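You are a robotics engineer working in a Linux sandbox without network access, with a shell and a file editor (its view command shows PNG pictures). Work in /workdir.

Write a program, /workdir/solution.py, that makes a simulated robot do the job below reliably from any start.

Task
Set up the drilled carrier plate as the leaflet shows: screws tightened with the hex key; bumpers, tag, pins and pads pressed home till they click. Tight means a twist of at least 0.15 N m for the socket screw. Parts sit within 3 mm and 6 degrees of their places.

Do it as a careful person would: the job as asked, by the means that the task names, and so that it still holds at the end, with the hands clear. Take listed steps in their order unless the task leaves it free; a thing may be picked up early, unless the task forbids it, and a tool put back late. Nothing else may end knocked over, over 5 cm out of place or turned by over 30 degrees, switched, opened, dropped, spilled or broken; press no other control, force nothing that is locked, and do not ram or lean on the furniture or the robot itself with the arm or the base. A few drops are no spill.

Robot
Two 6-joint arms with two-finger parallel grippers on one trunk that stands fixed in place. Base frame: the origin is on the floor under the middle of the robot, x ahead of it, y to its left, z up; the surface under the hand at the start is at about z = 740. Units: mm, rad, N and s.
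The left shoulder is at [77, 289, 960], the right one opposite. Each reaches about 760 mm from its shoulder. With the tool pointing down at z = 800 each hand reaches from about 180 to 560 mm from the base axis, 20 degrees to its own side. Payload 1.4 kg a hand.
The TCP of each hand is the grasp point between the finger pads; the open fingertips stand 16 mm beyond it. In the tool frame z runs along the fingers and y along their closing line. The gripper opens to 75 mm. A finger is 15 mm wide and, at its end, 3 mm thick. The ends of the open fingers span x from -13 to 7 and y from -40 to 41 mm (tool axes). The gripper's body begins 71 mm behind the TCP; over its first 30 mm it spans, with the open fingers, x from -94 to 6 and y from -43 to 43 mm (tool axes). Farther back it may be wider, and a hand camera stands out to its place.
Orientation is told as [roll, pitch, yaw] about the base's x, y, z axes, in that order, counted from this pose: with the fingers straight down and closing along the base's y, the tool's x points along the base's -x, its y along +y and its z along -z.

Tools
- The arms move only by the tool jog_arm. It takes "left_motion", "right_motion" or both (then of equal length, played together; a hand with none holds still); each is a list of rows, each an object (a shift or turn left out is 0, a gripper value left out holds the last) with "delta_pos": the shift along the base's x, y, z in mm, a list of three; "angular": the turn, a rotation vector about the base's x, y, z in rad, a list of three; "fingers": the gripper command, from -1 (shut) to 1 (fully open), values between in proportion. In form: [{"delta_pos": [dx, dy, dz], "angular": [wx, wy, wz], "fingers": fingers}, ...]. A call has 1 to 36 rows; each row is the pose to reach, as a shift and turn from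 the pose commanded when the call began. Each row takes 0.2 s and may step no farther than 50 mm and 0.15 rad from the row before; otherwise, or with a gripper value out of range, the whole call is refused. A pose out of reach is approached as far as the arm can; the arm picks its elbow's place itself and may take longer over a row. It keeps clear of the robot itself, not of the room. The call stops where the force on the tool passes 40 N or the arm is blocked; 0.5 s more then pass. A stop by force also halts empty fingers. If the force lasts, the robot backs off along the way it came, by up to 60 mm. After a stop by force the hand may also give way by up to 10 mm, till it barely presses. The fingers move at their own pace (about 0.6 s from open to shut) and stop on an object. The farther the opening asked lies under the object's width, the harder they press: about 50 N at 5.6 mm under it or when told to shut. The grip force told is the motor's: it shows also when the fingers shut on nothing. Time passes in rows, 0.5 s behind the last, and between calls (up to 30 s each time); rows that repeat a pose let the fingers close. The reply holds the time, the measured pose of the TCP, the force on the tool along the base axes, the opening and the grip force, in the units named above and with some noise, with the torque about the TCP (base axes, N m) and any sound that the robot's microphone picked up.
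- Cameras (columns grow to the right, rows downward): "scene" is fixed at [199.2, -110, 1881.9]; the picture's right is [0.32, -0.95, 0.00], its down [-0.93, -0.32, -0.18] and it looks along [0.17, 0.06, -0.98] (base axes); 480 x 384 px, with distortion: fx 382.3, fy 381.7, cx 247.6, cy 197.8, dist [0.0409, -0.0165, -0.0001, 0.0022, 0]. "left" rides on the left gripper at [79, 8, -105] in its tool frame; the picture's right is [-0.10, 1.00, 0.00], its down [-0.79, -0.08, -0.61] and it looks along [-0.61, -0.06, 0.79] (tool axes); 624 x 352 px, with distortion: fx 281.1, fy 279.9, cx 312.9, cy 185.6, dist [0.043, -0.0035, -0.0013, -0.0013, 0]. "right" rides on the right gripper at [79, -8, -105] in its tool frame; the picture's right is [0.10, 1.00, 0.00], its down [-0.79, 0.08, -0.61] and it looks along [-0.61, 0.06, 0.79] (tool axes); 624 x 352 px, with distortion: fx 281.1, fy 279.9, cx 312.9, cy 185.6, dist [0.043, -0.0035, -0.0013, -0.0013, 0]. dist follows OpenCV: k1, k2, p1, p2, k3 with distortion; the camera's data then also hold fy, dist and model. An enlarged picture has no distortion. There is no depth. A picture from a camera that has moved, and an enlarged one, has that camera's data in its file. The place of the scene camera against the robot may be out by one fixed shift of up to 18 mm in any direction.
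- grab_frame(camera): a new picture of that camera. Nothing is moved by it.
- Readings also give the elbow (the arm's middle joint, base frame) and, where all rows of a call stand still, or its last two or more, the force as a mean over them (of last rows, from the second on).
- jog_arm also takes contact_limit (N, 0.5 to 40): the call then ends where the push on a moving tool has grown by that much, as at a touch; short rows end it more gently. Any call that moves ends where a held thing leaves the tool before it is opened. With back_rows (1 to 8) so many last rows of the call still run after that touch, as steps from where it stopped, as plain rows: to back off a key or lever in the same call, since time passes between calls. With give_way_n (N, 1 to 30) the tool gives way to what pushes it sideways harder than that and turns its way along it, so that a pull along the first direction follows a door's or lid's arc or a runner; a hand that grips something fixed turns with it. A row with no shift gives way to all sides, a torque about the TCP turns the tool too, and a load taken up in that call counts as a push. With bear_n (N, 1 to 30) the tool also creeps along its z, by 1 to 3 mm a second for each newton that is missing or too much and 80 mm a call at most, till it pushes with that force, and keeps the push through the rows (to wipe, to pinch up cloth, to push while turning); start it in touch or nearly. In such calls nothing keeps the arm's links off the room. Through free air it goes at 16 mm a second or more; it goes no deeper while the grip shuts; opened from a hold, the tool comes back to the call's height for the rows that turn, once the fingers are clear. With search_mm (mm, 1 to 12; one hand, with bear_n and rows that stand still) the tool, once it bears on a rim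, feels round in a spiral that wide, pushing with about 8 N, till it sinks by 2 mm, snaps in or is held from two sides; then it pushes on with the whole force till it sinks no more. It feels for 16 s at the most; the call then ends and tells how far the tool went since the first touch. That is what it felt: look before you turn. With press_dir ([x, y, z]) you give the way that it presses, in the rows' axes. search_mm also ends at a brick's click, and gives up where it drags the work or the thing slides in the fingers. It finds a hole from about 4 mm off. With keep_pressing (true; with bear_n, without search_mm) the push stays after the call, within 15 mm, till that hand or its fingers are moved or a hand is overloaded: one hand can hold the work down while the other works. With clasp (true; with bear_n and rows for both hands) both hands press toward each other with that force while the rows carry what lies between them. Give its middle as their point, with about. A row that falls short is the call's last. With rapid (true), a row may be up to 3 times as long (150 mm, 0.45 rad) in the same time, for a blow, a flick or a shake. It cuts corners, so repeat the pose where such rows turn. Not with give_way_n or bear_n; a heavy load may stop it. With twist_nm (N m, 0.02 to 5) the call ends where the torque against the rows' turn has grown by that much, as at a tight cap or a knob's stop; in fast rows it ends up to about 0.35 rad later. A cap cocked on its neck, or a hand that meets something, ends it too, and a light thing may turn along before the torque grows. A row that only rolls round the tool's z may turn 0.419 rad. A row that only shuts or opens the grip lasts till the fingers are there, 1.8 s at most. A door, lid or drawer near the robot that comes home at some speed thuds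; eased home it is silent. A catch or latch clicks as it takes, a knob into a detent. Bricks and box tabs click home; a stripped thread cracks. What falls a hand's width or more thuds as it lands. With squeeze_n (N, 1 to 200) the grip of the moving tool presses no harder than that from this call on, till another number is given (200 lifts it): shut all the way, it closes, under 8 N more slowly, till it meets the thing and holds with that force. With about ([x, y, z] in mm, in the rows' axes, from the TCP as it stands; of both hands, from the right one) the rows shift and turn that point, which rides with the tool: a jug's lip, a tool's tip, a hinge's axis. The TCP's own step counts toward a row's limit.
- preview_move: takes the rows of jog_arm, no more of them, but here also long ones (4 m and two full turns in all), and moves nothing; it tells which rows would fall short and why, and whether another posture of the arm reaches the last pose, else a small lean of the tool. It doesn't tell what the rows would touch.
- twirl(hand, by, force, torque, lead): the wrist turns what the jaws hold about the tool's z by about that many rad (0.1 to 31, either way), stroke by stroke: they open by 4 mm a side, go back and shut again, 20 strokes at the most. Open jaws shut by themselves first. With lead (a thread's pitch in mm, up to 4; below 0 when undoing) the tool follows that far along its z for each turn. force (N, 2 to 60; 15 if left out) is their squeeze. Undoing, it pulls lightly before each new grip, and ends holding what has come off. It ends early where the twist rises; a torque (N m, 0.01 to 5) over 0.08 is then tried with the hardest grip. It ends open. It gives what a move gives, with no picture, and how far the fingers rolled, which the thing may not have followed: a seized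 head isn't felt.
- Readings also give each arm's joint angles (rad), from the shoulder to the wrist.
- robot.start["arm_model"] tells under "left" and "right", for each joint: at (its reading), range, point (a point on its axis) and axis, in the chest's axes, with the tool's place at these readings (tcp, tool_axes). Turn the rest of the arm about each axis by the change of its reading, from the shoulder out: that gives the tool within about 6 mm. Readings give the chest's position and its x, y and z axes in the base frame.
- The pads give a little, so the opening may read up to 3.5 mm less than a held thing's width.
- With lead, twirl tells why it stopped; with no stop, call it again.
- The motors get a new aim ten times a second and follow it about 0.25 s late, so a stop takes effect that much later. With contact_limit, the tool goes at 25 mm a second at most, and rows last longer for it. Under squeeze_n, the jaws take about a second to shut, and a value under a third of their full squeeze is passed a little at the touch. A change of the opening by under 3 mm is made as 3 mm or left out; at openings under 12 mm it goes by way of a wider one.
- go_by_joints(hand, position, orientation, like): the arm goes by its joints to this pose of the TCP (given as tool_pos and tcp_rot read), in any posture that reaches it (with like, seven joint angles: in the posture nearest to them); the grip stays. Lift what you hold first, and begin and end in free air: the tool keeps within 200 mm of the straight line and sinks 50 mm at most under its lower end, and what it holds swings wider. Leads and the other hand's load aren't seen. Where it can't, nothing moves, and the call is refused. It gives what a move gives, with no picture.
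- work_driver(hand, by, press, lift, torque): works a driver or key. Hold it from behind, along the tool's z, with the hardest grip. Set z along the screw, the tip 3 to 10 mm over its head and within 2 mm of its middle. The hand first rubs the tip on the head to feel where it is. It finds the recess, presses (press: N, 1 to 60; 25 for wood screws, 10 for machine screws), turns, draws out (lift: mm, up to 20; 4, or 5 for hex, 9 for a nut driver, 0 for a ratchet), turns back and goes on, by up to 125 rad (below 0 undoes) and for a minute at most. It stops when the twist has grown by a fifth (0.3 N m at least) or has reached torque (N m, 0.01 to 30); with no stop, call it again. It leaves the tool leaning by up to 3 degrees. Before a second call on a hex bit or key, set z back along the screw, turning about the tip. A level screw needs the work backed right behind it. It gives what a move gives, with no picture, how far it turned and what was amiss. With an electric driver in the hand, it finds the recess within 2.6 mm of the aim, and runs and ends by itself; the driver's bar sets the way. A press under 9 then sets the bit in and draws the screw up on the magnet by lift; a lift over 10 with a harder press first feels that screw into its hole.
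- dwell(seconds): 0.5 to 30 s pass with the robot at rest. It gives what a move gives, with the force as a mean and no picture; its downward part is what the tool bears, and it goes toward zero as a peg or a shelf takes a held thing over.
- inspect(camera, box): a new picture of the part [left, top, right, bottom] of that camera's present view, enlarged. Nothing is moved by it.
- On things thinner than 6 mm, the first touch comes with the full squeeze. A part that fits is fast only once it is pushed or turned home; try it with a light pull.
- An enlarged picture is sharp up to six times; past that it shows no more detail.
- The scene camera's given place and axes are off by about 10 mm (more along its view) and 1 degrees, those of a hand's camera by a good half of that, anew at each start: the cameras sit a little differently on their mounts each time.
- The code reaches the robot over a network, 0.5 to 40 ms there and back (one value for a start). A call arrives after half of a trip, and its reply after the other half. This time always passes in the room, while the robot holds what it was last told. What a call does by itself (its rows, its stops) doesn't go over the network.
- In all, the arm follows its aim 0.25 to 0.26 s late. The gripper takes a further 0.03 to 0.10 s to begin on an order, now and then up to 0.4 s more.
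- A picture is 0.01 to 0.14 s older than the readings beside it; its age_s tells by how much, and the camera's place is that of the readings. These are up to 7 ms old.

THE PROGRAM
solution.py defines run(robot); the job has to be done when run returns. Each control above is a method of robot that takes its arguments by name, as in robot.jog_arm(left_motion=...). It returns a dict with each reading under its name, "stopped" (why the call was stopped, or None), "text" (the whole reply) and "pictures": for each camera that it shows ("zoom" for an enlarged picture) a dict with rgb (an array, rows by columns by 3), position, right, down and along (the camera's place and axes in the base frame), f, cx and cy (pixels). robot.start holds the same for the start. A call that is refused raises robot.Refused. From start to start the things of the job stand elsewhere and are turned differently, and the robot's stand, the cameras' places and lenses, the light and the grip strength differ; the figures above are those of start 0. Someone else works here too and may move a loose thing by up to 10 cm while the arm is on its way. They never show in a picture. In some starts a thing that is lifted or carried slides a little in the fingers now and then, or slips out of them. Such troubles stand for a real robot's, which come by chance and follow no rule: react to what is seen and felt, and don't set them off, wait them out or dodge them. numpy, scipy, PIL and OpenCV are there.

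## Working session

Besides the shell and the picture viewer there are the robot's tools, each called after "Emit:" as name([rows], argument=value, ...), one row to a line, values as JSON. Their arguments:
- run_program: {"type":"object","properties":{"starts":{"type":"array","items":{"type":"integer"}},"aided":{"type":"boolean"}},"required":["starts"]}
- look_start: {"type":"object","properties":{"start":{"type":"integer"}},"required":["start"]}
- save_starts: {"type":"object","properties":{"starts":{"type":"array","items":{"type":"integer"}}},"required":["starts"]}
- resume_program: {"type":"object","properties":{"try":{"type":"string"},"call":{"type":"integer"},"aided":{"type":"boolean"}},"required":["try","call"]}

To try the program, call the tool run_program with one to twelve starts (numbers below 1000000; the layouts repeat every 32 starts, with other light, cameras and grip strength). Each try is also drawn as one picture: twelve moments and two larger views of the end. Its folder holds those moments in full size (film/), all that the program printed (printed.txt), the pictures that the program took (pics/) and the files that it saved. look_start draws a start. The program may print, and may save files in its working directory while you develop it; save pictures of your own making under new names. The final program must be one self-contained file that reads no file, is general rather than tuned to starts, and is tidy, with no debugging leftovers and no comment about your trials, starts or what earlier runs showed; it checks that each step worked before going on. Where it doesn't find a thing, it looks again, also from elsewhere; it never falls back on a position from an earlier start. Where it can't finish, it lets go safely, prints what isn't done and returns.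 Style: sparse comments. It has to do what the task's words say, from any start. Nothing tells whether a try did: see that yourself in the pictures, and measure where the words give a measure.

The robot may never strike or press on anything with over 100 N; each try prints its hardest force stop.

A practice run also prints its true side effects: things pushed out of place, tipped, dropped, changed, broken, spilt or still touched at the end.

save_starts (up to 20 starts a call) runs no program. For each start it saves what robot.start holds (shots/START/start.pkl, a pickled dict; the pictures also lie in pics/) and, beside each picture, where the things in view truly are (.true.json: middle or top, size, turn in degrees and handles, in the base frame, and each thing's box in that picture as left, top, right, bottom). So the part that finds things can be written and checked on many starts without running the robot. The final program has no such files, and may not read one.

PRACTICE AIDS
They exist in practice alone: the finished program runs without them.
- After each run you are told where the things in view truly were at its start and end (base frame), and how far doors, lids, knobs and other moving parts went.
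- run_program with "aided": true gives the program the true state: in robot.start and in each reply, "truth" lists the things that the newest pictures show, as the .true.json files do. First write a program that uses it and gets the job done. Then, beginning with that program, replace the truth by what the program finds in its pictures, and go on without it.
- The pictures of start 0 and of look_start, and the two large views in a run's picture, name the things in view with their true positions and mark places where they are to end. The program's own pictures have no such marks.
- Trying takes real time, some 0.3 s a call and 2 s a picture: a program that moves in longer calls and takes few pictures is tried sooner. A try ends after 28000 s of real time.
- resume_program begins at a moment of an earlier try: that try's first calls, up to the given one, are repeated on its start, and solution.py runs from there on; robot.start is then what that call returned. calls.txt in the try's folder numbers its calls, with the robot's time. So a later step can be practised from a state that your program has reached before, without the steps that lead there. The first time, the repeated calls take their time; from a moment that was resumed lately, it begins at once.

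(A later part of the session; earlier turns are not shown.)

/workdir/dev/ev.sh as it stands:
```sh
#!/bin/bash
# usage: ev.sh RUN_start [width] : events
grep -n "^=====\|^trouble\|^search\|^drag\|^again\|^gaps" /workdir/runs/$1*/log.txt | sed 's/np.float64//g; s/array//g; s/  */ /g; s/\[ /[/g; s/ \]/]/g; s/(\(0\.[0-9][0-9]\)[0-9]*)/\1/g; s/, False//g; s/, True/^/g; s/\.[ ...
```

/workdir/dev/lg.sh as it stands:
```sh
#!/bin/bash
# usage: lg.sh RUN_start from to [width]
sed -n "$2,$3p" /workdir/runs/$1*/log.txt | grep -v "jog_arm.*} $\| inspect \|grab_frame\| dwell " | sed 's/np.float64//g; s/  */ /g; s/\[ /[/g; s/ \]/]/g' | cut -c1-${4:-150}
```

```bash
cd /workdir; cat src/d_arm.py; sed -n 345,432p src/g_plan.py
```

```text
# ---------------------------------------------------------------- arms

class Trouble(Exception):
    """A step did not work."""


class Stopped(Trouble):
    """A move ended early."""


BASES = {'left': np.array([60.0, 300, 960]), 'right': np.array([60.0, -300, 960])}
UPPER_ARM, FOREARM, FOREARM_RISE = 264.0, np.hypot(245, 60), np.arctan2(60, 245)
JOINT_LOW = np.array([-2.0, -1.536, -1.12, -3.107, -1.536, -2.06])
JOINT_HIGH = np.array([2.0, 2.059, 1.483, -0.035, 1.536, 2.06])
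JOINT_AXES = (2, 1, 1, 1, 0, 2)
STIFFNESS = np.array([80.0, 80, 80, 10, 10, 10])
PLAY = np.array([2.2, 0, 0, 0, 1.5, 1.3]) / 1000
FRICTION_LAG = np.array([1.9, 6, 4.5, 4.5, 4.5, 4]) / 1000 + PLAY
MOST_LAG, MOST_INWARD = 0.36, 1.22
GIVE = np.array([1, 0.75, 0.6, 4.9, 5, 5]) / 1000
SAG = np.array([1.05, 2.5, 6, 4]) / 1000
LINK_MASSES = ((1.47, (0, 0, 132)), (0.98, (122, 0, 54)), (0.47, (0, 0, -55)), (0.4, (0, 0, -5)), (0.6, (0, 0, -80)))
FLANGE = frame(DOWN, (-44, 0, -166.3))
# Doubt of the reading errors: joint offsets, flex under gravity, twist of the base, twist of the tool.
ERROR_DOUBT = np.r_[[0.04] * 6, 0.0005, 0.0015, 0.002, 0.003, 5, 5, 6, 0.012, 0.012, 0.002, 1.5, 1.5, 2.5, 0.01, 0.01, 0.01]


def links(q):
    frames = [frame(rz(q[0]))]
    for R, p in ((ry(q[1]), (20, 0, 0)), (ry(q[2]), (0, 0, 264)), (ry(q[3]), (245, 0, 60)), (rx(q[4]), (0, 0, -74)),
                 (rz(q[5]), (0, 0, 0))):
        frames.append(frames[-1] @ frame(R, p))
    return frames


def forward(q):
    return links(q)[-1] @ FLANGE


def backward(M):
    """Joint angles for one tool pose or a stack of them, counted from the arm's base."""
    x, z = M[..., :3, 0], M[..., :3, 2]
    w = M[..., :3, 3] - 166.3 * z - 44 * x
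    yaw = np.arctan2(w[..., 1], w[..., 0])
    out = np.stack([np.cos(yaw), np.sin(yaw), 0 * yaw], -1)
    side = np.arcsin(np.clip(z[..., 1] * out[..., 0] - z[..., 0] * out[..., 1], -1, 1))
    tilt = np.arctan2((z * out).sum(-1), -z[..., 2])
    r, h = np.hypot(w[..., 0], w[..., 1]) - 20 - 74 * np.sin(tilt), w[..., 2] + 74 * np.cos(tilt)
    d = np.hypot(r, h)
    shoulder = np.pi / 2 - np.arctan2(h, r) - np.arccos(np.clip((UPPER_ARM ** 2 + d * d - FOREARM ** 2) / (2 * UPPER_ARM * d), -1, 1))
    elbow = np.pi / 2 + FOREARM_RISE - np.arccos(np.clip((UPPER_ARM ** 2 + FOREARM ** 2 - d * d) / (2 * UPPER_ARM * FOREARM), -1, 1))
    ahead = out * np.cos(tilt)[..., None] + EZ * np.sin(tilt)[..., None]
    roll = np.arctan2(-(M[..., :3, 1] * ahead).sum(-1), -(x * ahead).sum(-1))
    return np.stack([yaw, shoulder, elbow, -tilt - shoulder - elbow, side, roll], -1)


def joint_slack(q):
    return np.minimum(q - JOINT_LOW, JOINT_HIGH - q).min(-1)


def joint_torques(q, point, force):
    return np.array([np.cross(point - F[:3, 3], force) @ F[:3, a] / 1000 for F, a in zip(links(q), JOINT_AXES)])


def gravity_torques(q):
    frames = links(q)
    moment, mass, torques = np.zeros(3), 0.0, []
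    for j in range(5, 0, -1):
        m, p = LINK_MASSES[j - 1]
        moment, mass = moment + m * apply(frames[j], p), mass + m
        lever, axis = moment - mass * frames[j][:3, 3], frames[j][:3, JOINT_AXES[j]]
        torques.append(9.81e-3 * (lever[0] * axis[1] - lever[1] * axis[0]))
    return np.array(torques[:0:-1])


def between(A, B, s):
    return frame(rot(s * rotvec(B[:3, :3] @ A[:3, :3].T)) @ A[:3, :3], (1 - s) * A[:3, 3] + s * B[:3, 3])


def gap(A, B):
    return norm(A[:3, 3] - B[:3, 3]), norm(rotvec(A[:3, :3] @ B[:3, :3].T))


class Link:
    """The robot, with its latest readings."""

    def __init__(self, robot):
        self.robot, self.reply, self.heard = robot, robot.start, ''

    def call(self, name, **arguments):
        try:
            reply = getattr(self.robot, name)(**arguments)
        except self.robot.Refused as refusal:
            raise Trouble(f'{name} was refused: {refusal}')
        if 'left_tool_pos' in reply:
            self.reply = reply
        self.heard += ' '.join(re.findall('heard:.*', reply['text'].lower()))
        return reply


class Arm:
    """One arm. Poses are true ones in the base frame; joint angles are as the motors read them."""

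    def __init__(self, link, name):
        self.link, self.name, self.base = link, name, BASES[name]
        self.mirror = np.array([1, np.sign(self.base[1]), 1])
        self.sent = self.reading()
        self.first = View(link.reply['pictures'][name])
        self.eye = self.mount = inv(self.sent) @ self.first.told
        self.errors, self.local = np.zeros(len(ERROR_DOUBT)), np.eye(4)
        self.goal = self.motors = self.links = self.command = backward(shift(-self.base) @ self.sent)
        self.side, self.drift, self.skew, self.sightings = np.zeros(6), np.zeros(6), np.zeros(3), []
        self.held = self.grip = self.span = self.wood = None
        self.adrift = False

    def reading(self):
        reply = self.link.reply
        return frame(Rotation.from_euler('xyz', reply[self.name + '_tcp_rot']).as_matrix() @ DOWN, reply[self.name + '_tool_pos'])

    def track(self, reading):
        self.motors = backward(shift(-self.base) @ reading)
        self.links = np.clip(self.links, self.motors - PLAY, self.motors + PLAY)

    def joints(self):
        """Where the links stand, allowing for the play and the give of the gears."""
        return self.links - GIVE * STIFFNESS * (self.command - self.motors)

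    def width(self):
        return self.link.reply[self.name + '_grip_width']

    def has_lost(self):
        return self.held is not None and self.width() < max(self.span - 9, 3)

    def hand(self):
        return make_hand(round(self.width() * 2) / 2)

    def model(self, q, errors, torques=None):
        flex = (SAG + errors[6:10]) * (gravity_torques(q) if torques is None else torques)
        return shift(self.base) @ twist(errors[10:16]) @ forward(q + errors[:6] + np.r_[0, flex, 0]) @ twist(errors[16:])

    def pose(self, q=None):
        return self.local @ self.model(self.joints() if q is None else q, self.errors)

    def rough(self, M):
        """Joint angles for a pose or a stack of poses, leaving out the flex."""
        root = self.local @ shift(self.base) @ twist(self.errors[10:16])
        return backward(inv(root) @ M @ inv(twist(self.errors[16:]))) - self.errors[:6]

    def slack(self, M):
        """How far the joints are from their limits, and the arm from the robot's body, in these poses."""
        q = self.rough(M)
        return np.minimum(joint_slack(q), 2 * (MOST_INWARD + self.mirror[1] * q[..., 0]))

    def solve(self, M):
        q = rough = self.rough(M)
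        for _ in range(2):
            q = rough - np.r_[0, (SAG + self.errors[6:10]) * gravity_torques(q), 0]
        return q

    def aimed(self, radius, z, bearing, tilt, roll=0.0):
        return frame(rz(bearing) @ ry(-tilt) @ rz(roll) @ DOWN, self.base * (1, 1, 0) + rz(bearing) @ (radius, 0, z))

    def play(self, joints, width=None, wait=0, **options):
        for start in range(0, len(joints), 36):
            poses = [shift(self.base) @ forward(q) for q in joints[start:start + 36]]
            rows = [{'delta_pos': (M[:3, 3] - self.sent[:3, 3]).tolist(),
                     'angular': rotvec(M[:3, :3] @ self.sent[:3, :3].T).tolist()} for M in poses]
            if width is not None:
                rows[min(wait, len(rows) - 1)]['fingers'] = float(np.clip(width / 37.5 - 1, -1, 1))
            reply = self.link.call('jog_arm', **{self.name + '_motion': rows}, **options)
            short = re.search(r'out of reach.*?row (\d+)', reply['text'])
            done = joints[start:start + (int(short[1]) if short else 36)]
            self.rebase(done[-1])
            for q in done:
                self.links = np.where(abs(q - self.command) > 0.02, q, self.links)
            self.track(self.reading())
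            if reply['stopped']:
                self.rebase(self.motors)
            if reply['stopped'] or short:
                self.goal, self.adrift = self.motors, True
                raise Stopped(reply['stopped'] or 'the arm fell short')

    def rebase(self, command):
        """Take these joint angles to be the ones that the robot is commanded to."""
        self.command, self.sent = command, shift(self.base) @ forward(command)

    def glide(self, path, step=35.0, turn=0.12, rest=1, width=None, **options):
        """Command the joints along a path, easing in and out."""
        path = np.array([self.command, *np.clip(path, JOINT_LOW + 0.015, JOINT_HIGH - 0.015)])
        fine = np.vstack([path[:1]] + [np.linspace(a, b, int(abs(b - a).max() / 0.1) + 2)[1:] for a, b in zip(path, path[1:])])
        poses = [forward(q) for q in fine]
        cost = [max(d / step, a / turn, abs(j).max() / (1.5 * turn), 1e-6)
                for (d, a), j in zip(map(gap, poses, poses[1:]), np.diff(fine, axis=0))]
        along = np.r_[0, np.cumsum(cost)]
        pace = np.ones(1)
        while pace.sum() < along[-1]:
            count = np.arange(len(pace) + 1)
            pace = np.minimum(1, 0.4 * (1 + np.minimum(count, count[::-1])))
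        marks = np.cumsum(pace) / pace.sum() * along[-1]
        rows = np.stack([np.interp(marks, along, column) for column in fine.T], 1)
        self.play([*rows, *[rows[-1]] * rest], width, **options)

    def load(self, q, weight):
        """The joint offsets that carry the held thing."""
        middle = apply(forward(q), apply(self.grip, self.held.shape.middle) if self.held else 14 * EZ)
        return joint_torques(q, middle, weight * EZ) * (1 / STIFFNESS + GIVE)

    def follow(self, path, learn=0.3, press=0.0, **options):
        """Go along a path of joint angles, making up for load and friction; part of the miss is learnt for the next move."""
        rows, start, weight = [], self.joints(), self.held.kind.weight if self.held else 0
        self.drift = self.drift * np.exp(-norm(path[-1] - start) / 0.5)
        for before, q in zip([start, *path], path):
            self.side = np.clip(self.side + (q - before) / 0.002, -1, 1)
            rows.append(q + self.drift + self.side * FRICTION_LAG + self.load(q, weight - press))
        self.glide(rows, **options)
        self.goal = path[-1]
        note('land', self, start, learn, options)
        miss = np.clip(self.goal - self.joints(), -0.06, 0.06)
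        if learn and (self.adrift or norm(self.goal - start) > 0.3 and gap(forward(self.goal), forward(self.joints()))[0] > 8):
            self.rebase(self.command - 0.9 * miss)
            self.adrift = False
        else:
            self.drift = self.drift + learn * np.clip(miss, -0.04, 0.04)

    def line(self, M, step=20.0, **options):
        start = self.pose(self.goal)
        distance, turn = gap(start, M)
        count = int(max(distance / 10, turn / 0.06)) + 1
        path = [self.solve(between(start, M, (i + 1) / count)) for i in range(count)]
        if joint_slack(np.array(path)).min() < -0.03:
            raise Trouble('a straight move leaves the reach of the arm')
        self.follow(path, step=step, **options)

    def settle(self, M, tolerance=0.5, point=(0, 0, 0), tries=6):
        """Trim the command until this point of the tool stands where pose M puts it."""
        for _ in range(tries):
            miss = (apply(self.pose(), point) - apply(M, point)) * (1, 1, 0.6)
            if norm(miss) < tolerance and gap(self.pose(), M)[1] < 0.012 * max(1, 2 * tolerance):
                break
            self.follow([self.solve(M)], 0.4, step=10)

    def off_body(self, q):
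        """How far the camera and the fingers are from the robot's own platform at these joint angles."""
        P = apply(shift(self.base) @ forward(q), np.array([(88, 10, -118), (0, 40, 5), (0, -40, 5)]) * self.mirror)
        return norm(np.maximum(P[:, ::2] - (150, 850), 0), axis=1).min() - 24

    def bear(self, M, force, point):
        """Aim at pose M and add the joint offsets that make this point of the tool push with the force."""
        self.goal = self.solve(M)
        push = joint_torques(self.goal, apply(forward(self.goal), point), force) * (1 / STIFFNESS + GIVE)
        push *= min(1, MOST_LAG / max(abs(push).max(), 1e-9))
        push *= next((s for s in np.linspace(1, 0.1, 19) if self.off_body(self.goal + self.drift + s * push) > 9), 0.1)
        self.side = np.clip(self.side + (self.goal + push - self.joints()) / 0.002, -1, 1)
        self.glide([self.goal + self.drift + self.side * FRICTION_LAG + push], step=15, turn=0.08, rest=2)

    def fingers(self, width, squeeze=200):
        self.play([self.command], width, squeeze_n=squeeze)

    def look(self, points=None, least=104):
        """A picture, enlarged to the given points of the room if any."""
        if points is None:
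            view = View(self.link.call('grab_frame', camera=self.name)['pictures'][self.name])
        else:
            seen = apply(inv(self.pose() @ self.eye), points)
            seen = np.c_[(seen[:, :2] / np.maximum(seen[:, 2:], 10)).clip(-1.3, 1.3), np.ones(len(seen))]
            uv = cv2.projectPoints(seen, np.zeros(3), np.zeros(3), *self.first.lens)[0][:, 0].clip(0, self.first.size)
            size = self.first.size * min(1, max(least / self.first.size[0], (np.ptp(uv, axis=0) / self.first.size).max()))
            corner = ((uv.min(0) + uv.max(0) - size) / 2).clip(0, self.first.size - size)
            view = View(self.link.call('inspect', camera=self.name, box=[int(v) for v in (*corner, *(corner + size))])['pictures']['zoom'])
        self.track(shift(-self.skew) @ view.told @ inv(self.mount))
        view.joints, view.motors, view.reading, view.arm, view.hand = self.joints(), self.motors, self.reading(), self, self.hand()
        self.place(view)
        return view

    def place(self, view):
        view.tool = self.pose(view.joints)
        view.pose = view.tool @ self.eye

    def find_fingers(self):
        """Measure where the camera sits on the gripper, from the fingers in its picture."""
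        self.link.call('dwell', seconds=0.5)
        view, hand = self.look(), self.hand()
        self.mount = inv(self.reading()) @ view.told
        rough = max((fit(hand, shift(self.mount[:3, 2] * d), [(view, self.mount)], [5, 5, 5, 0.01, 0.01, 0.01], self.mount)
                     for d in (-12, 0, 12)), key=lambda f: f.score)
        if rough.score < 0.65:
            return False
        self.eye = inv(rough.pose) @ self.mount
        shots = [(self.look(apply(self.pose(), box(-5, 5, y - 8, y + 8, -28, 22))), self.mount) for y in (-40, 40)]
        fine = fit(hand, rough.pose, shots + [(view, self.mount)], [1.5, 1.5, 1.5, 0.008, 0.008, 0.008], search=False)
        self.eye = inv(fine.pose) @ self.mount
        return fine.score > 0.62

    def match_readings(self, views):
        """The poses told with the pictures and with the readings differ by a fixed shift; measure it."""
        A = np.vstack([np.c_[np.eye(3), view.reading[:3, :3]] for view in views] + [0.1 * np.eye(3, 6)])
        x = np.linalg.lstsq(A, np.concatenate([(view.told - view.reading)[:3, 3] for view in views] + [np.zeros(3)]), rcond=None)[0]
        self.skew, self.mount = x[:3], frame(self.mount[:3, :3], x[3:])
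        for view in views:
            view.joints = view.joints + backward(shift(-self.base - self.skew) @ view.told @ inv(self.mount)) - view.motors
            self.place(view)

    def viewing(self, spot, R, distance, ray=(0, -0.25, 1)):
        """The tool pose of orientation R from which the camera sees the spot along this ray."""
        camera = frame(R) @ self.eye
        return frame(R, spot - camera[:3, 3] - distance * camera[:3, :3] @ unit(ray))

    def add_sighting(self, view, found, pivot):
        doubt = 3 * found.cov + np.diag(np.square([0.4, 0.4, 0.4, 0.003, 0.003, 0.003]))
        self.sightings.append((view.joints, gravity_torques(view.joints), inv(view.pose) @ found.pose @ pivot, inv(pivot),
                               np.linalg.inv(np.linalg.cholesky(doubt))))

    def misfit(self, errors, plate):
        misses = []
        for q, torques, seen, pivot, weight in self.sightings:
            D = pivot @ inv(plate) @ self.model(q, errors, torques) @ self.eye @ seen
            miss = weight @ np.r_[D[:3, 3], (D - D.T)[(2, 0, 1), (1, 2, 0)] / 2]
            misses.append(miss / (1 + miss @ miss / 30) ** 0.25 if len(self.sightings) > 3 else miss)
        return np.concatenate(misses + [errors / ERROR_DOUBT])


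def calibrate(arms, plate, fixed=False):
    """Fit the arms' reading errors, and unless fixed the plate's place, to all sightings of the plate."""
    count = len(ERROR_DOUBT)

    def moved(x):
        return plate if fixed else plate @ frame(rz(x[-1]), (x[-3], x[-2], 0))

    def misfit(x):
        return np.concatenate([arm.misfit(x[i * count:(i + 1) * count], moved(x)) for i, arm in enumerate(arms)] + [x[-3:] / 50])

    scale = np.r_[np.tile(ERROR_DOUBT, len(arms)), 10, 10, 0.03]
    x = least_squares(misfit, np.r_[np.concatenate([arm.errors for arm in arms]), 0, 0, 0], x_scale=scale, max_nfev=5).x
    for i, arm in enumerate(arms):
        arm.errors, arm.local = x[i * count:(i + 1) * count], np.eye(4)
    return moved(x)
def sparse_cloud(arm, width):
    points = hand_cloud(arm, width)[0]
    return points[np.unique(points // np.where(points[:, 2:] > -5, 1, np.where(points[:, 2:] > -45, 9, 30)), axis=0, return_index=True)[1]]


def plan_route(world, arms, thing, seats):
    """The cheapest way to bring the thing into one of the seats: its legs, the seat, and the last tool pose."""
    kind, room = thing.kind, Room(world, thing)
    held = [Leg(arm, inv(arm.grip), arm.span, 0) for arm in arms if arm.held is thing]
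    legs, ends = held or pickups(arms, room, kind, thing.pose), []
    for depth in range(3):
        for seat in seats:
            ends += [(cost + 3.5 * angle(tool[:3, 2], -EZ) ** 3, leg.chain(), seat, tool)
                     for cost, leg, tool in setdowns(room, kind, seat.pose, legs, -1.5 if legs is held else 2.5)]
        best = min(ends, key=lambda end: end[0], default=None)
        if depth == 2 or best and (depth or best[0] < 3.8):
            return best
        further = relays(world, arms, room, kind, legs) if legs and kind in (GUIDE, BUMPER, PAD) and depth < 2 else []
        if not further and depth < 2:
            options = {}
            for arm in arms:
                own = [Leg(arm, option.grasp, option.width, option.cost) for option in grasps(kind)]
                options[arm] = [leg for seat in seats for _, leg, _ in setdowns(room, kind, seat.pose, own, 2.5)[:14]]
                options[arm] += [leg for leg in own if depth == 0 and round(12 * angle(leg.grasp[:3, 2], EZ) / np.pi) % 3 == 0]
            further = handovers(arms, room, kind, legs, options)
        legs = further


class Seat:
    """Where a part belongs: its pose there, how far above that it first meets its counterpart, and the seat it rests on."""

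    def __init__(self, world, name, kind, x, y, z, entry, yaw=0.0, under=None):
        self.world, self.name, self.kind, self.entry, self.under = world, name, kind, entry, under
        self.local, self.thing = frame(rz(yaw), (x, y, z)), None
        self.clicked = self.done = self.tight = False
        self.started = max(entry - 8, 0.5 * entry + 0.5)
        self.landmarks = Shape().add_shape(under.landmarks, np.eye(4)).add_shape(under.kind.shape, under.local) if under else PLATE

    def below(self):
        return [self.under.thing, *self.under.below()] if self.under else []

    @property
    def root(self):
        return self.world.plate

    @property
    def pose(self):
        return self.root @ self.local


class KeyStand(Seat):
    """The key's place in its block."""

    def __init__(self, world, key):
        local = inv(world.all(BLOCK)[0].pose) @ key.pose
        super().__init__(world, 'the key block', KEY, 0, 0, BLOCK.height - KEY.stub, KEY.stub, heading(local[:3, 0]))
        self.landmarks, self.upright = BLOCK.shape, self.local

    def adapt(self, arm):
        """Turn and lean this place a little if the hand that holds the key needs it; False if nothing brings it within reach."""
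        axis, mouth = np.cross(EZ, unit(apply(inv(self.root), arm.base) * (1, 1, 0))), shift(0, 0, BLOCK.height)
        room, options = Room(self.world, arm.held), []
        for flip, turn, lean in itertools.product((0, np.pi), (0, 0.15, -0.15, 0.3, -0.3), (0, 0.03, 0.06, 0.1, -0.03, -0.06)):
            local = mouth @ frame(rot(lean * axis)) @ inv(mouth) @ self.upright @ frame(rz(flip + turn))
            tools = np.array([self.root @ local @ shift(0, 0, z) @ inv(arm.grip) for z in (3, self.entry + 13)])
            if arm.slack(tools).min() > 0.03 and room.lack(tools, hand_cloud(arm, arm.span + 3)).max() <= 0:
                options.append((min(arm.slack(tools).min(), 0.22) - abs(lean) - 0.15 * abs(turn) - 0.04 * flip, local))
        self.local = max(options, key=lambda option: option[0])[1] if options else self.upright
        return bool(options)

    @property
    def root(self):
        return self.world.all(BLOCK)[0].pose


def make_steps(world):
    """The leaflet's steps, each a list of seats."""
    def hole(name, kind, depth):
        return Seat(world, name, kind, *HOLES[name][:2], -depth, depth)

    guides = [Seat(world, name, GUIDE, 0, side * 124, 0, 11, side * np.pi / 2) for name, side in (('left', 1), ('right', -1))]
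    posts = [hole(name, kind, 14.5) for name, kind in (('D', SHORT_POST), ('E', SHORT_POST), ('A', TALL_POST), ('C', TALL_POST))]
    return [guides,
            [Seat(world, guide.name, SCREW, *HOLES[guide.name][:2], -0.5, 17.5, under=guide) for guide in guides],
            [hole('tag', TAG, 10)] + [Seat(world, f'corner {i + 1}', BUMPER, x, y, 0, 13) for i, (x, y) in enumerate(STUDS)],
            [hole('thin', THIN_PIN, 14.5), hole('thick', THICK_PIN, 14.5)],
            posts,
            [Seat(world, post.name, PAD, *post.local[:2, 3], post.kind.height - 22.5, 8, under=post) for post in posts]]
```

```bash
cd /workdir; sed -n 28,156p src/f_world.py; sed -n 199,264p src/f_world.py; grep -n "def hides" -A22 src/b_shapes.py; sed -n 140,198p src/h_moves.py
```

```text
class Evidence:
    """For one colour, how much each pixel of the views speaks for (+) or against (-) a thing of that colour."""

    def __init__(self, world, views, colour, known):
        self.views, self.maps, self.lenses = views, [], []
        taken = np.max([COLOURS[name] for name in (colour, 'black', 'green', 'orange', 'brass', 'red')], axis=0)
        table = np.int8(100 * (COLOURS[colour] + taken - 1)) | 1
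        for view in views:
            votes = table.take(view.tones)
            if colour == 'steel':
                votes[(votes > 0) & (cv2.morphologyEx(np.uint8(votes > -50), cv2.MORPH_OPEN, np.ones((5, 5), np.uint8)) == 0)] = -1
            votes[world.blind(view, colour, known)] = 0
            self.maps.append(np.pad(votes, 1))
            K = np.array([[view.f[0], 0, view.c[0] + 1.5], [0, view.f[1], view.c[1] + 1.5], [0, 0, 1]])
            self.lenses.append(np.float32(K @ inv(view.pose)[:3]))

    def read(self, i, P):
        lens, votes = self.lenses[i], self.maps[i]
        u, v, depth = lens[:, :3] @ np.float32(P).reshape(-1, 3).T + lens[:, 3:]
        depth = np.maximum(depth, 1)
        u, v = np.int32((u / depth).clip(0, votes.shape[1] - 1)), np.int32((v / depth).clip(0, votes.shape[0] - 1))
        return votes.take(v * votes.shape[1] + u).reshape(P.shape[:-1]) * np.float32(0.01)

    def mean(self, P):
        votes = np.array([self.read(i, P) for i in range(len(self.views))])
        return votes.sum(0) / ((votes != 0).sum(0) + 0.5)

    def rate(self, kind, x, chosen):
        """The area of outline that speaks for each guess, and the area that can be judged at all."""
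        R, origin = placed(kind, x)
        middles, normals = kind.painted.skin
        P = np.float32(middles @ R.transpose(0, 2, 1) + origin[:, None])
        gain, area = np.zeros((2, len(x)))
        for i in chosen:
            ray = self.views[i].pose[:3, 3] - x[:, :3]
            facing = np.maximum((unit(ray)[:, None] @ R)[:, 0] @ normals.T, 0) * np.minimum(1, 350 / norm(ray, axis=1))[:, None] ** 2
            votes = self.read(i, P)
            gain, area = gain + (facing * votes).sum(1), area + (facing * (votes != 0)).sum(1)
        return gain, area

    def near(self, point, most=9):
        around = point + box(-12, 12, -12, 12, 0, 20)
        worth = [np.mean(self.read(i, around) != 0) / norm(view.pose[:3, 3] - point) for i, view in enumerate(self.views)]
        return [i for i in np.argsort(worth)[::-1][:most] if worth[i] > 0]

    def search(self, kind, x, spread, chosen, rounds=6, count=50):
        rng, spread = np.random.default_rng(0), np.array(spread, float)
        for _ in range(rounds):
            tries = x + spread * rng.standard_normal((count, 5))
            tries[0] = x
            gain, area = self.rate(kind, tries, chosen)
            order = np.argsort(-gain)
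            x = tries[order[0]]
            off = tries[order[:7]] - x
            off[:, 3] = wrap(off[:, 3])
            spread = np.minimum(spread, 0.7 * np.sqrt(np.mean(off ** 2, axis=0)) + 0.25 * spread)
        return gain[order[0]], area[order[0]], x

    def explain(self, thing):
        for view, votes in zip(self.views, self.maps):
            votes[np.pad(view.outline(thing.shape, thing.pose, 2), 1) & (votes > 0)] = 0


class World:
    """What is known to stand on the bench."""

    def __init__(self, plate, views):
        self.plate, self.things, self.ghosts, self.bench = plate, [], [], None
        grid = np.mgrid[100:1100:10, -900:900:10, TABLE:TABLE + 1].transpose(1, 2, 3, 0)[:, :, 0]
        wood = np.uint8(Evidence(self, views, 'wood', []).mean(grid) > 0.2)
        _, labels, stats, _ = cv2.connectedComponentsWithStats(cv2.morphologyEx(wood, cv2.MORPH_OPEN, np.ones((3, 3), np.uint8)))
        top = apply(inv(plate), grid[np.isin(labels, 1 + np.flatnonzero(stats[1:, 4] > 300))])
        low, high = np.percentile(top, (0.2, 99.8), axis=0)
        self.bench = Thing(Kind('bench', 'wood', 1, Shape().add_solid(box(low[0] - 5, high[0] + 5, low[1] - 5, high[1] + 5, -1, 0))),
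                           level(plate, TABLE))
        for kind in (LEAFLET, TRAY, RACK, BLOCK):
            self.things += self.find_fixture(views, kind)

    def grid(self, step):
        low, high = self.bench.kind.corners.min(0), self.bench.kind.corners.max(0)
        return apply(self.bench.pose, np.mgrid[low[0]:high[0]:step, low[1]:high[1]:step, 0:1].transpose(1, 2, 3, 0)[:, :, 0])

    def all(self, *kinds):
        return [thing for thing in self.things if thing.kind in kinds]

    def floor(self, P):
        z = np.full(P.shape[:-1], TABLE)
        for shape, pose, top in [(PLATE, self.plate, PLATE_TOP)] + [(thing.shape, thing.pose, TABLE + thing.kind.height - (thing.kind is TRAY))
                                                                    for thing in self.all(TRAY, RACK, BLOCK)]:
            z[(abs(apply(inv(pose), P)[..., :2]) < shape.hulls[0].max(0)[:2]).all(-1)] = top
        return z

    def inside(self, P):
        """How far the points lie inside the bench's edge."""
        P, corners = apply(inv(self.bench.pose), P)[..., :2], self.bench.kind.corners[:, :2]
        return np.minimum(P - corners.min(0), corners.max(0) - P).min(-1)

    def over_hole(self, kind, point):
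        holes = [apply(thing.pose, (x, y, 0)) for thing in self.all(RACK) for x, y, _ in RACK_HOLES]
        return any(norm((hole - point)[:2]) < 18 for hole in (holes if kind is not KEY else [thing.middle() for thing in self.all(BLOCK)]))

    def blind(self, view, colour, known):
        """The pixels that say nothing about a loose thing of this colour."""
        mask = view.outline(view.hand, view.tool, 1.5)
        if self.bench and colour != 'red':
            mask |= ~view.outline(self.bench.shape, self.bench.pose)
        if colour in ('steel', 'pale', 'wood'):
            mask |= view.outline(PLATE, self.plate, 4)
        for thing in known:
            if thing.kind in (LEAFLET, KEY) or thing.kind.colour == colour or {thing.kind.colour, colour} == {'black', 'steel'}:
                mask |= view.outline(thing.shape, thing.pose, 6 if thing.kind is LEAFLET else 2.5)
        return mask

    def blockers(self, *without):
        """A function that lists what may hide an edge in a view."""
        solid = [(PLATE, self.plate, -0.3)] + [(thing.shape, thing.pose, -0.3 if thing.kind in (TRAY, RACK, BLOCK) else 0.5)
                                               for thing in self.things if thing not in without]
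        return lambda view: own_hand(view) + solid

    def refine(self, kind, pose, views, doubt, free=False):
        """Fit a resting thing's edges to the views; the doubt is that of its place on the floor."""
        middle = apply(pose, kind.shape.middle)
        turn = 1e-3 if kind.round and abs(pose[2, 2]) > 0.999 else 0.1
        sigma = [doubt] * 3 + [0.15] * 3 if free else [doubt, doubt, 0.05, 1e-3, 1e-3, turn]
        return fit(kind.shape, pose, [(view, view.pose) for view in views], sigma, shift(middle), self.blockers(), colour=kind.colour)

    def find_fixture(self, views, kind):
    def detect(self, views, kinds):
        """Add the things of these kinds, all of one colour, that the views show for sure; returns the doubtful finds."""
        evidence, grid, doubtful = Evidence(self, views, kinds[0].colour, self.things), self.grid(4), []
        grid[..., 2] = self.floor(grid)
        heights = (8, 57) if KEY in kinds else (5, 16)
        heat = cv2.GaussianBlur(np.max([evidence.mean(grid + (0, 0, z)) for z in heights], axis=0).astype(np.float32), (0, 0), 0.7)
        for _ in range(6 * sum(kind.count for kind in kinds) + 4):
            peak, wanted = np.unravel_index(np.argmax(heat), heat.shape), [kind for kind in kinds if kind in self.missing()]
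            if heat[peak] < -0.3 or not wanted:
                break
            heat[norm(grid[..., :2] - grid[peak][:2], axis=2) < 22] = -1
            if evidence.mean(grid[peak] + np.outer(heights, EZ)).max() > -0.2:
                best = self.judge(evidence, [guess for kind in wanted for guess in self.guesses(evidence, kind, grid[peak])])
                if best and best.area > 0.1 * min(len(views), 3) * norm(best.kind.painted.skin[1], axis=1).sum():
                    thing = Thing(best.kind, best.pose, best.gain / best.area, best.edges)
                    if thing.sure and not self.clashes(thing):
                        self.things.append(thing)
                        evidence.explain(thing)
                    else:
                        doubtful.append(thing)
        return doubtful

    def in_rack(self, views, kind):
        """Finds of such a thing standing or leaning in the holes of the rack."""
        evidence, found, radius = Evidence(self, views, kind.colour, self.things), [], kind.corners[kind.corners[:, 2] < 5, 0].max()
        for rack, (x, y, bore) in itertools.product(self.all(RACK), RACK_HOLES):
            pose, lean = rack.pose @ shift(x, y, RACK.height - kind.stub), 0.08 * (bore - radius) if kind is SCREW else 0.04
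            chosen = evidence.near(apply(pose, kind.shape.middle), 4)
            if bore > radius and chosen:
                for doubt in (1, 0.3):
                    best = fit(kind.shape, pose, [(views[i], views[i].pose) for i in chosen], doubt * np.array([1.5, 1.5, 0.5, lean, lean, 1e-3]),
                               shift(apply(pose, 7 * EZ)), self.blockers(), colour=kind.colour)
                    pose = best.pose
                axis = pose[:3, 2]
                gain, area = evidence.rate(kind, np.r_[apply(pose, kind.shape.middle), heading(axis), angle(axis, EZ)][None], chosen)
                found.append(Thing(kind, pose, max(gain[0] / (area[0] + 1), 0.35 * (kind.colour == 'steel')), best.score * (best.count > 40)))
        return found

    def clashes(self, thing):
        points = apply(thing.pose, thing.kind.cloud)
        return any(np.mean(other.shape.distance(apply(inv(other.pose), points)) < -1.5) > 0.15 * thing.sure or norm(other.middle() - thing.middle()) < 10
                   for other in self.all(*PARTS) if norm(other.middle() - thing.middle()) < 90)

    def coverage(self, view, P):
        uv = view.project(apply(inv(view.pose), P))
        shown = view.inside(uv, 8)
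        shown[shown] = ~view.outline(view.hand, view.tool, 3)[tuple(np.int32(uv[shown]).T[::-1])]
        for thing in self.all(LEAFLET, BLOCK):
            shown &= ~thing.shape.hides(apply(inv(thing.pose), view.pose[:3, 3]), apply(inv(thing.pose), P), 5)
        return shown * np.minimum(1.5, (330 / norm(P - view.pose[:3, 3], axis=1)) ** 2)

    def missing(self):
        return [kind for kind in (KEY, *PARTS) for _ in range(kind.count - len(self.all(kind)))]

    def find_missing(self, views):
        doubtful = []
        for colour in ('red', 'orange', 'green', 'brass', 'black', 'steel'):
            kinds = [kind for kind in dict.fromkeys(self.missing()) if kind.colour == colour]
            doubtful += self.detect(views, kinds) if kinds else []
        for kind in dict.fromkeys(self.missing()):
            doubtful += self.in_rack(views, kind) if kind.stub and kind is not KEY else []
        note('doubtful', [(t.kind.name, t.middle().round(), round(t.fill, 2), round(t.edges, 2)) for t in doubtful if t.edges > 0.2])
        for thing in sorted(doubtful, key=lambda thing: -3 * thing.edges - thing.fill):
            haunted = not thing.sure and any(ghost.kind is thing.kind and norm(ghost.middle() - thing.middle()) < 15 for ghost in self.ghosts)
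            if thing.kind in self.missing() and thing.fill > 0.1 and 3 * thing.edges + thing.fill > 1.1 and not haunted and not self.clashes(thing):
                self.things.append(thing)
121:    def hides(self, eye, P, grow):
122-        """Which points are hidden from the eye by this shape, grown by so much."""
123-        d = P - eye
124-        t = np.clip((self.middle - eye) @ d.T / (d * d).sum(1), 0, 1)
125-        near = np.flatnonzero(norm(eye + t[:, None] * d - self.middle, axis=1) < self.radius + 2 * abs(grow))
126-        hidden = np.zeros(len(P), bool)
127-        if len(near):
128-            for eq in self.solids:
129-                slope = d[near] @ eq[:, :3].T
130-                cross = (grow - eq[:, :3] @ eye - eq[:, 3]) / np.where(abs(slope) < 1e-9, 1e-9, slope)
131-                enter = np.where(slope < -1e-9, cross, 0).max(1)
132-                leave = np.where(slope >= -1e-9, cross, 1).min(1)
133-                hidden[near] |= (enter > 0.12) & (enter < np.minimum(leave, 1))
134-        return hidden
135-
136-    def distance(self, P):
137-        return np.min([(P @ eq[:, :3].T + eq[:, 3]).max(-1) for eq in self.solids], axis=0)
138-
139-    def surface(self, gap):
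140-        """The corners, and points about so far apart on the faces."""
141-        found = []
142-        for points in self.hulls:
143-            for corners in points[ConvexHull(points).simplices]:
                own.append(arm.look())
            self.swing(arm, parked(arm))
            arm.match_readings(own)
            views += own
        self.world = World(learn_arms(self.arms, views), views)
        self.stock_take(views)

    def look_at(self, spot, earlier=(), enlarged=False):
        """Pictures of the spot from well above the things, from a side that the earlier views lack."""
        room, options = Room(self.world), []
        sides = [unit(view.pose[:3, 3] - spot) for view in earlier if norm(view.pose[:3, 3] - spot) < 330]
        for arm in self.arms:
            if arm.held is None:
                draws = self.rng.uniform((-0.6, -0.4, -1.6, 200, -0.4), (0.5, 0.4, 1.6, 380, 0.1), (300, 5))
                tools = np.array([arm.viewing(spot, rz(heading(spot - arm.base)) @ ry(-tilt) @ rx(side) @ rz(roll) @ DOWN, far, (0, up, 1))
                                  for tilt, side, roll, far, up in draws])
                good = (arm.slack(tools) > 0.2) & (tools[:, 2, 3] > 880) & (tools[:, 1, 3] * np.sign(arm.base[1]) > -130)
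                good[good] = room.lack(tools[good], hand_cloud(arm, 75), 3) < -15
                for M, far in zip(tools[good], draws[good, 3]):
                    side = unit((M @ arm.eye)[:3, 3] - spot)
                    cost = far / 150 - 2 * side[2] - 1.5 * min([0.6] + [angle(side, old) for old in sides]) + 0.25 * abs(arm.rough(M) - arm.goal).max()
                    options.append((cost, arm, M))
        if not options:
            return []
        _, arm, M = min(options, key=lambda option: option[0])
        self.travel(arm, M, 75)
        return [arm.look()] + [arm.look(spot + box(-50, 50, -50, 50, -10, 30)) for _ in range(enlarged)]

    def look_round(self, views, count):
        """More pictures, of the stretches of the bench that the views show least."""
        world, grid = self.world, self.world.grid(25)[1:, 1:].reshape(-1, 3) + 15 * EZ
        grid = grid[(grid[:, 0] > 190) & (np.min([norm((grid - base)[:, :2], axis=1) for base in BASES.values()], axis=0) < 760)]
        for thing in world.all(LEAFLET):
            at = apply(inv(thing.pose), grid)
            grid = grid[(at[:, 0] < -100) | (abs(at[:, 1]) > 230)]
        seen = sum((world.coverage(view, grid) for view in views), np.zeros(len(grid)))
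        near = np.exp(-(norm(grid[:, None] - grid, axis=2) / 90) ** 2)
        for _ in range(count):
            i = np.argmax(near @ np.exp(-seen))
            new = self.look_at(grid[i], views)
            seen += 0.3 * near[i] + sum(world.coverage(view, grid) for view in new)
            views += new

    def stock_take(self, views):
        """Find every thing, looking again where one is missing or unsure."""
        world = self.world
        self.look_round(views, 5)
        for attempt in range(3):
            world.find_missing(views)
            unsure = [thing for thing in world.things if not thing.sure]
            if attempt == 2 or not unsure and not world.missing():
                break
            for thing in sorted(unsure, key=lambda thing: thing.middle()[1])[:8]:
                views += self.look_at(thing.middle(), views, True)
                world.things.remove(thing)
            self.look_round(views, 5 if len(world.missing()) > len(unsure) else 0)
        for arm in self.arms:
            self.park(arm)
        return views
```

```bash
cd /workdir; sed -n 250,283p src/g_plan.py; cat ev.sh; cat lg.sh; ./ev.sh 030_start152 170 | head -120
```

```text
def setdowns(room, kind, pose, legs, overshoot=0):
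    """The legs that can put the thing in this pose, each as (cost, leg, tool pose)."""
    found = []
    for arm in dict.fromkeys(leg.arm for leg in legs):
        own = [leg for leg in legs if leg.arm is arm]
        tools, costs = stances(arm, room, kind, shift(0, 0, -overshoot) @ pose, own, 7, True)
        found += [(leg.cost + extra, leg, tool) for leg, tool, extra in zip(own, shift(0, 0, overshoot) @ tools, costs)]
    return sorted((option for option in found if np.isfinite(option[0])), key=lambda option: option[0])


def resting_poses(world, room, kind, tilts):
    """Poses in which the thing can rest, at these tilts, on free spots between the arms."""
    spots, radius = np.mgrid[240:560:10, -260:261:10, 0:1].reshape(3, -1).T * 1.0, kind.shape.radius
    floors = world.floor(spots[:, None] + np.c_[circle(0, 0, radius + 6, 8), np.zeros(8)])
    spots[:, 2] = floors[:, 0]
    rings = np.vstack([prism(circle(0, 0, r, 12), 2, 2)[::2] for r in (0.4 * radius, radius)])
    free = room.lack(np.array([shift(spot) for spot in spots]), (np.float32(rings), np.full(24, 2)), 1) < 10
    spots, poses = spots[free & (np.ptp(floors, axis=1) == 0) & (world.inside(spots) > radius + 15)], []
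    for _ in range(5):
        if len(spots):
            spot = spots[np.argmin(norm(spots[:, :2] - (370, 0), axis=1) + 4 * spots[:, 2] * (kind.stub > 0))]
            spots = spots[norm(spots - spot, axis=1) > 60]
            for tilt in tilts:
                lift = -((kind.corners - kind.shape.middle) @ ry(tilt)[2]).min()
                poses += [shift(spot + lift * EZ) @ spin @ frame(ry(tilt)) @ shift(-kind.shape.middle)
                          for spin in spins(1 if kind.round and np.sin(tilt) < 0.01 else 8)]
    return poses


def relays(world, arms, room, kind, legs):
    """The legs that follow from setting the thing down on a free spot."""
    return [further for pose in resting_poses(world, room, kind, [0]) for cost, leg, tool in setdowns(room, kind, pose, legs)[:1]
            for further in pickups(arms, room, kind, pose, leg, tool, cost + 2)]
cat: ev.sh: No such file or directory
cat: lg.sh: No such file or directory
bash: ./ev.sh: No such file or directory
```

```bash
cd /workdir; grep -h "=====.*hex key" runs/030_*/log.txt | cut -c1-200; grep -n "key " runs/030_start137/log.txt | head -8 | cut -c1-200; grep -n "closed 17" runs/030_start137/log.txt
```

```text
===== rough hex key [('left', False, 38, 33)] lean 0 102.13 t 1221.2
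===== the key block hex key [('right', False, 6, 19), ('left', True, 72, 77)] lean 49.93 14.2 t 1331.0
===== the key block hex key [('left', False, 72, 15)] lean 14.95 1.01 t 1177.1
===== the key block hex key [('right', False, 72, 34), ('left', True, 16, 55)] lean 0.06 7.7 t 1425.9
===== the key block hex key [('left', False, 72, 19), ('right', True, 6, 83), ('left', True, 16, 56)] lean 74.99 23.56 t 906.0
===== the key block hex key [('right', False, 6, 34), ('left', True, 72, 35)] lean 45.05 12.43 t 969.9
===== the key block hex key [('right', False, 6, 19), ('left', True, 72, 35)] lean 45.05 12.56 t 999.5
724:key left 17.93
729:examine hex key 0.56 0.86 243 [-0.72 -0.49  1.31] [ 0.63 -0.48]
733:examine hex key 0.63 0.85 251 [ 2.03 -1.59 -0.04] [ 0.89 -1.86]
749:examine hex key 0.03 -0.38 234 [0.13 1.85 0.06] [ 0.81 -1.22]
750:trouble the hex key is not where it was
847:trouble no hex key can be brought to its place
891:trouble no hex key can be brought to its place
921:===== the key block hex key [('left', False, 72, 15)] lean 14.95 1.01 t 1177.1
743:closed 17.2 72 53.8 [ 0.48 -0.01 -0.62  0.1  -0.01  0.06]
```

```bash
cd /workdir/dev; cat ev.sh; cat lg.sh; cd ..; grep -H "=====" runs/030_*/log.txt runs/028_*/log.txt runs/027_*/log.txt | grep -v rough | awk '{c=$(NF-2); if (c>9.5) print}' | cut -c6-220
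```

```text
#!/bin/bash
# usage: ev.sh RUN_start [width] : events
grep -n "^=====\|^trouble\|^search\|^drag\|^again\|^gaps" /workdir/runs/$1*/log.txt | sed 's/np.float64//g; s/array//g; s/  */ /g; s/\[ /[/g; s/ \]/]/g; s/(\(0\.[0-9][0-9]\)[0-9]*)/\1/g; s/, False//g; s/, True/^/g; s/\.[0-9][0-9],/,/g' | tr -d "'" | cut -c1-${2:-170}
#!/bin/bash
# usage: lg.sh RUN_start from to [width]
sed -n "$2,$3p" /workdir/runs/$1*/log.txt | grep -v "jog_arm.*} $\| inspect \|grab_frame\| dwell " | sed 's/np.float64//g; s/  */ /g; s/\[ /[/g; s/ \]/]/g' | cut -c1-${4:-150}
030_start129/log.txt:===== the key block hex key [('right', False, 6, 19), ('left', True, 72, 77)] lean 49.93 14.2 t 1331.0
030_start133/log.txt:===== left screw [('left', False, 13, 37), ('right', True, 7.8, 54), ('left', True, 13, 80)] lean 0.0 12.55 t 329.5
030_start135/log.txt:===== right screw [('left', False, 7.8, 7), ('right', True, 13, 51)] lean 15.0 10.1 t 304.0
030_start135/log.txt:===== left screw [('left', False, 7.8, 17), ('right', True, 13, 82)] lean 60.0 18.74 t 367.1
030_start135/log.txt:===== left screw [('left', True, 7.8, 44), ('right', True, 13, 53)] lean 60.0 18.13 t 425.6
030_start135/log.txt:===== left screw [('left', True, 7.8, 44), ('right', True, 13, 53)] lean 60.0 18.65 t 483.1
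030_start135/log.txt:===== left screw [('left', True, 7.8, 59), ('right', True, 13, 53)] lean 60.0 18.44 t 541.6
030_start138/log.txt:===== thick thick pin [('left', False, 16, 15)] lean 75.0 13.33 t 1209.6
030_start139/log.txt:===== left screw [('left', False, 7.8, 7), ('right', True, 13, 89)] lean 50.0 12.99 t 376.4
030_start143/log.txt:===== left screw [('left', False, 7.8, 22), ('right', True, 13, 42)] lean 50.0 13.43 t 345.7
030_start144/log.txt:===== left screw [('left', False, 7.8, 7), ('right', True, 13, 89)] lean 50.0 13.73 t 416.5
030_start148/log.txt:===== left screw [('left', False, 13, 17), ('right', True, 7.8, 45), ('left', True, 13, 80)] lean 0.0 13.4 t 407.6
030_start148/log.txt:===== thick thick pin [('left', False, 16, 15), ('right', True, 24, 45), ('left', True, 16, 80)] lean 0.0 12.63 t 2167.0
030_start152/log.txt:===== the key block hex key [('left', False, 72, 19), ('right', True, 6, 83), ('left', True, 16, 56)] lean 74.99 23.56 t 906.0
030_start152/log.txt:===== the key block hex key [('right', False, 6, 34), ('left', True, 72, 35)] lean 45.05 12.43 t 969.9
030_start152/log.txt:===== the key block hex key [('right', False, 6, 19), ('left', True, 72, 35)] lean 45.05 12.56 t 999.5
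028_start101/log.txt:===== left screw [('left', False, 13, 37), ('right', True, 7.8, 54), ('left', True, 13, 80)] lean 0.0 12.61 t 293.9
028_start103/log.txt:===== right screw [('left', False, 7.8, 7), ('right', True, 13, 51)] lean 15.0 10.11 t 425.0
028_start103/log.txt:===== left screw [('left', False, 7.8, 17), ('right', True, 13, 82)] lean 60.0 18.74 t 481.3
028_start103/log.txt:===== left screw [('left', True, 7.8, 44), ('right', True, 13, 53)] lean 60.0 17.26 t 552.8
028_start103/log.txt:===== left screw [('right', True, 13, 53)] lean 60.0 12.83 t 577.4
028_start107/log.txt:===== left screw [('left', False, 7.8, 7), ('right', True, 13, 89)] lean 50.0 12.95 t 395.4
028_start107/log.txt:===== left screw [('right', True, 13, 67)] lean 50.0 11.12 t 411.6
028_start111/log.txt:===== left screw [('left', False, 7.8, 22), ('right', True, 13, 42)] lean 50.0 12.54 t 338.5
028_start112/log.txt:===== left screw [('left', False, 7.8, 7), ('right', True, 13, 89)] lean 50.0 14.41 t 401.7
028_start116/log.txt:===== left screw [('left', False, 13, 17), ('right', True, 7.8, 45), ('left', True, 13, 80)] lean 0.0 13.39 t 353.8
028_start116/log.txt:===== corner 3 bumper [('left', False, 28, 45), ('right', True, 28, 65)] lean 38.0 10.4 t 1228.8
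028_start97/log.txt:===== the key block hex key [('left', False, 72, 11)] lean 74.86 11.87 t 1107.1
028_start97/log.txt:===== the key block hex key [] lean 74.95 11.27 t 1150.1
028_start97/log.txt:===== the key block hex key [] lean 74.94 11.26 t 1179.1
028_start97/log.txt:===== the key block hex key [] lean 75.01 11.29 t 1206.7
027_start75/log.txt:===== left screw [('left', False, 7.8, 7), ('right', True, 13, 89)] lean 50.0 13.06 t 355.3
027_start80/log.txt:===== left screw [('left', False, 7.8, 7), ('right', True, 13, 89)] lean 50.0 13.58 t 403.8
027_start80/log.txt:===== left screw [('left', True, 7.8, 44), ('right', True, 13, 58)] lean 50.0 14.65 t 461.8
```

```bash
cd /workdir/dev; ./ev.sh 030_start152 170 | head -120; sed -n 724,750p ../runs/030_start137/log.txt | cut -c1-200
```

```text
88:===== left end guide [(right, 42, 30), (left, 50, 0)] lean 0.0 4.9 t 154.2
166:===== right end guide [(right, 50, 38), (left, 50, 30)] lean 30.0 5.01 t 211.8
251:===== left screw [(left, 13, 28)] lean 55.0 7.11 t 274.3
518:trouble the screw does not go in at left
529:===== right screw [(left, 13, 38)] lean 45.0 5.67 t 438.1
585:===== left screw [(left, 13, 38)] lean 45.0 6.71 t 482.0
764:gaps [6.5 5.79 5.15 4.46 3.77 3.04 2.35 1.68 0.98 -0.06]
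908:gaps [6.5 5.72 5.16 4.24 3.74 2.85 2.13 1.43 0.78 0.4 0.33]
957:trouble stopped in row 4 (left hand): the held thing left the tool; the commanded pose is now the measured one
968:search [649.1 372.12 789.] [] [(black post, ([663, 258, 775.99]), 0.73), (hex key, ([532, 409, 746.98]), 0.87)]
969:===== the key block hex key [(left, 72, 19), (right^, 6, 83), (left^, 16, 56)] lean 74.99 23.56 t 906.0
1019:trouble the other hand missed the hex key
1022:trouble the key block cannot be reached with this hold
1032:===== the key block hex key [(right, 6, 34), (left^, 72, 35)] lean 45.05 12.43 t 969.9
1063:===== the key block hex key [(right, 6, 19), (left^, 72, 35)] lean 45.05 12.56 t 999.5
1677:===== tag tag [(left, 28, 0)] lean 0.0 0.98 t 1363.8
1739:===== corner 4 bumper [(right, 28, 0)] lean 0.0 0.08 t 1396.7
1801:===== corner 2 bumper [(right, 28, 30)] lean 30.0 1.36 t 1434.8
1889:===== corner 1 bumper [(left, 28, 38)] lean 38.0 3.77 t 1474.2
1911:===== corner 1 bumper [] lean 38.89 1.82 t 1495.9
2048:===== corner 3 bumper [(right, 28, 55), (left, 28, 0)] lean 0.0 6.72 t 1540.2
2177:===== thin thin pin [(left, 20, 16)] lean 15.0 0.2 t 1624.6
2245:===== thick thick pin [(left, 24, 0), (right^, 24, 48)] lean 30.0 5.48 t 1662.4
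2339:===== E gold post [(left, 20, 15)] lean 15.0 0.22 t 1732.7
2399:===== D gold post [(left, 20, 15)] lean 15.0 0.25 t 1770.1
2526:===== A black post [(left, 20, 16)] lean 15.0 0.25 t 1837.5
2582:===== C black post [(left, 20, 30)] lean 30.0 2.12 t 1868.4
2600:trouble the black post slipped out
2611:search [663.19 257.84 750.] [] [(black post, ([660, 260, 776.02]), 0.74)]
2612:===== C black post [(left, 20, 30)] lean 30.0 1.73 t 1898.9
2669:===== E pad [(right, 24, 15)] lean 15.0 1.14 t 1931.0
2727:===== D pad [(left, 24, 0)] lean 0.0 0.67 t 1969.4
2787:===== A pad [(left, 24, 15)] lean 15.0 0.79 t 2009.6
2848:===== C pad [(right, 24, 30)] lean 30.0 1.81 t 2044.9
2854:trouble the pad is not where it was
2864:search [574.39 -221.39 750.] [] [(pad, ([652, -254, 746.77]), 0.96)]
2865:===== C pad [(right, 24, 30)] lean 30.0 1.81 t 2068.3
2886:===== C pad [] lean 30.0 0.76 t 2082.4
key left 17.93
418 jog_arm 794.9 w7.5 c90 {'right_motion': 29} 
419 jog_arm 797.9 w4.3 c90 {'left_motion': 12} 
420 inspect None w1.0 c90 {'camera': 'left', 'box': [184, 6, 440, 150]} 
[v64 examine]
examine hex key 0.56 0.86 243 [-0.72 -0.49  1.31] [ 0.63 -0.48]
421 jog_arm 799.8 w2.7 c90 {'left_motion': 6} 
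422 inspect None w1.1 c90 {'camera': 'left', 'box': [184, 26, 455, 179]} 
[v65 examine]
examine hex key 0.63 0.85 251 [ 2.03 -1.59 -0.04] [ 0.89 -1.86]
423 jog_arm 800.8 w1.7 c91 {'left_motion': 2} 
424 jog_arm 801.7 w1.6 c91 {'left_motion': 2} 
425 jog_arm 802.6 w1.5 c91 {'left_motion': 2} 
426 jog_arm 803.5 w1.6 c91 {'left_motion': 2} 
427 jog_arm 805.0 w2.2 c91 {'left_motion': 5} 
428 jog_arm 806.4 w2.0 c91 {'left_motion': 4} 
429 jog_arm 807.3 w1.2 c91 {'left_motion': 2} 
miss [ 0.39  0.29  0.76 -0.09 -0.    0.21]
430 jog_arm 808.4 w2.3 c91 {'left_motion': 1, 'squeeze_n': 200} 
closed 17.2 72 53.8 [ 0.48 -0.01 -0.62  0.1  -0.01  0.06]
431 jog_arm 809.5 w1.8 c91 {'left_motion': 1, 'squeeze_n': 200} 
held up -0.34
432 jog_arm 811.0 w2.1 c91 {'left_motion': 5} 
433 inspect None w1.2 c91 {'camera': 'left', 'box': [184, 38, 456, 191]} 
[v66 examine]
examine hex key 0.03 -0.38 234 [0.13 1.85 0.06] [ 0.81 -1.22]
trouble the hex key is not where it was
```

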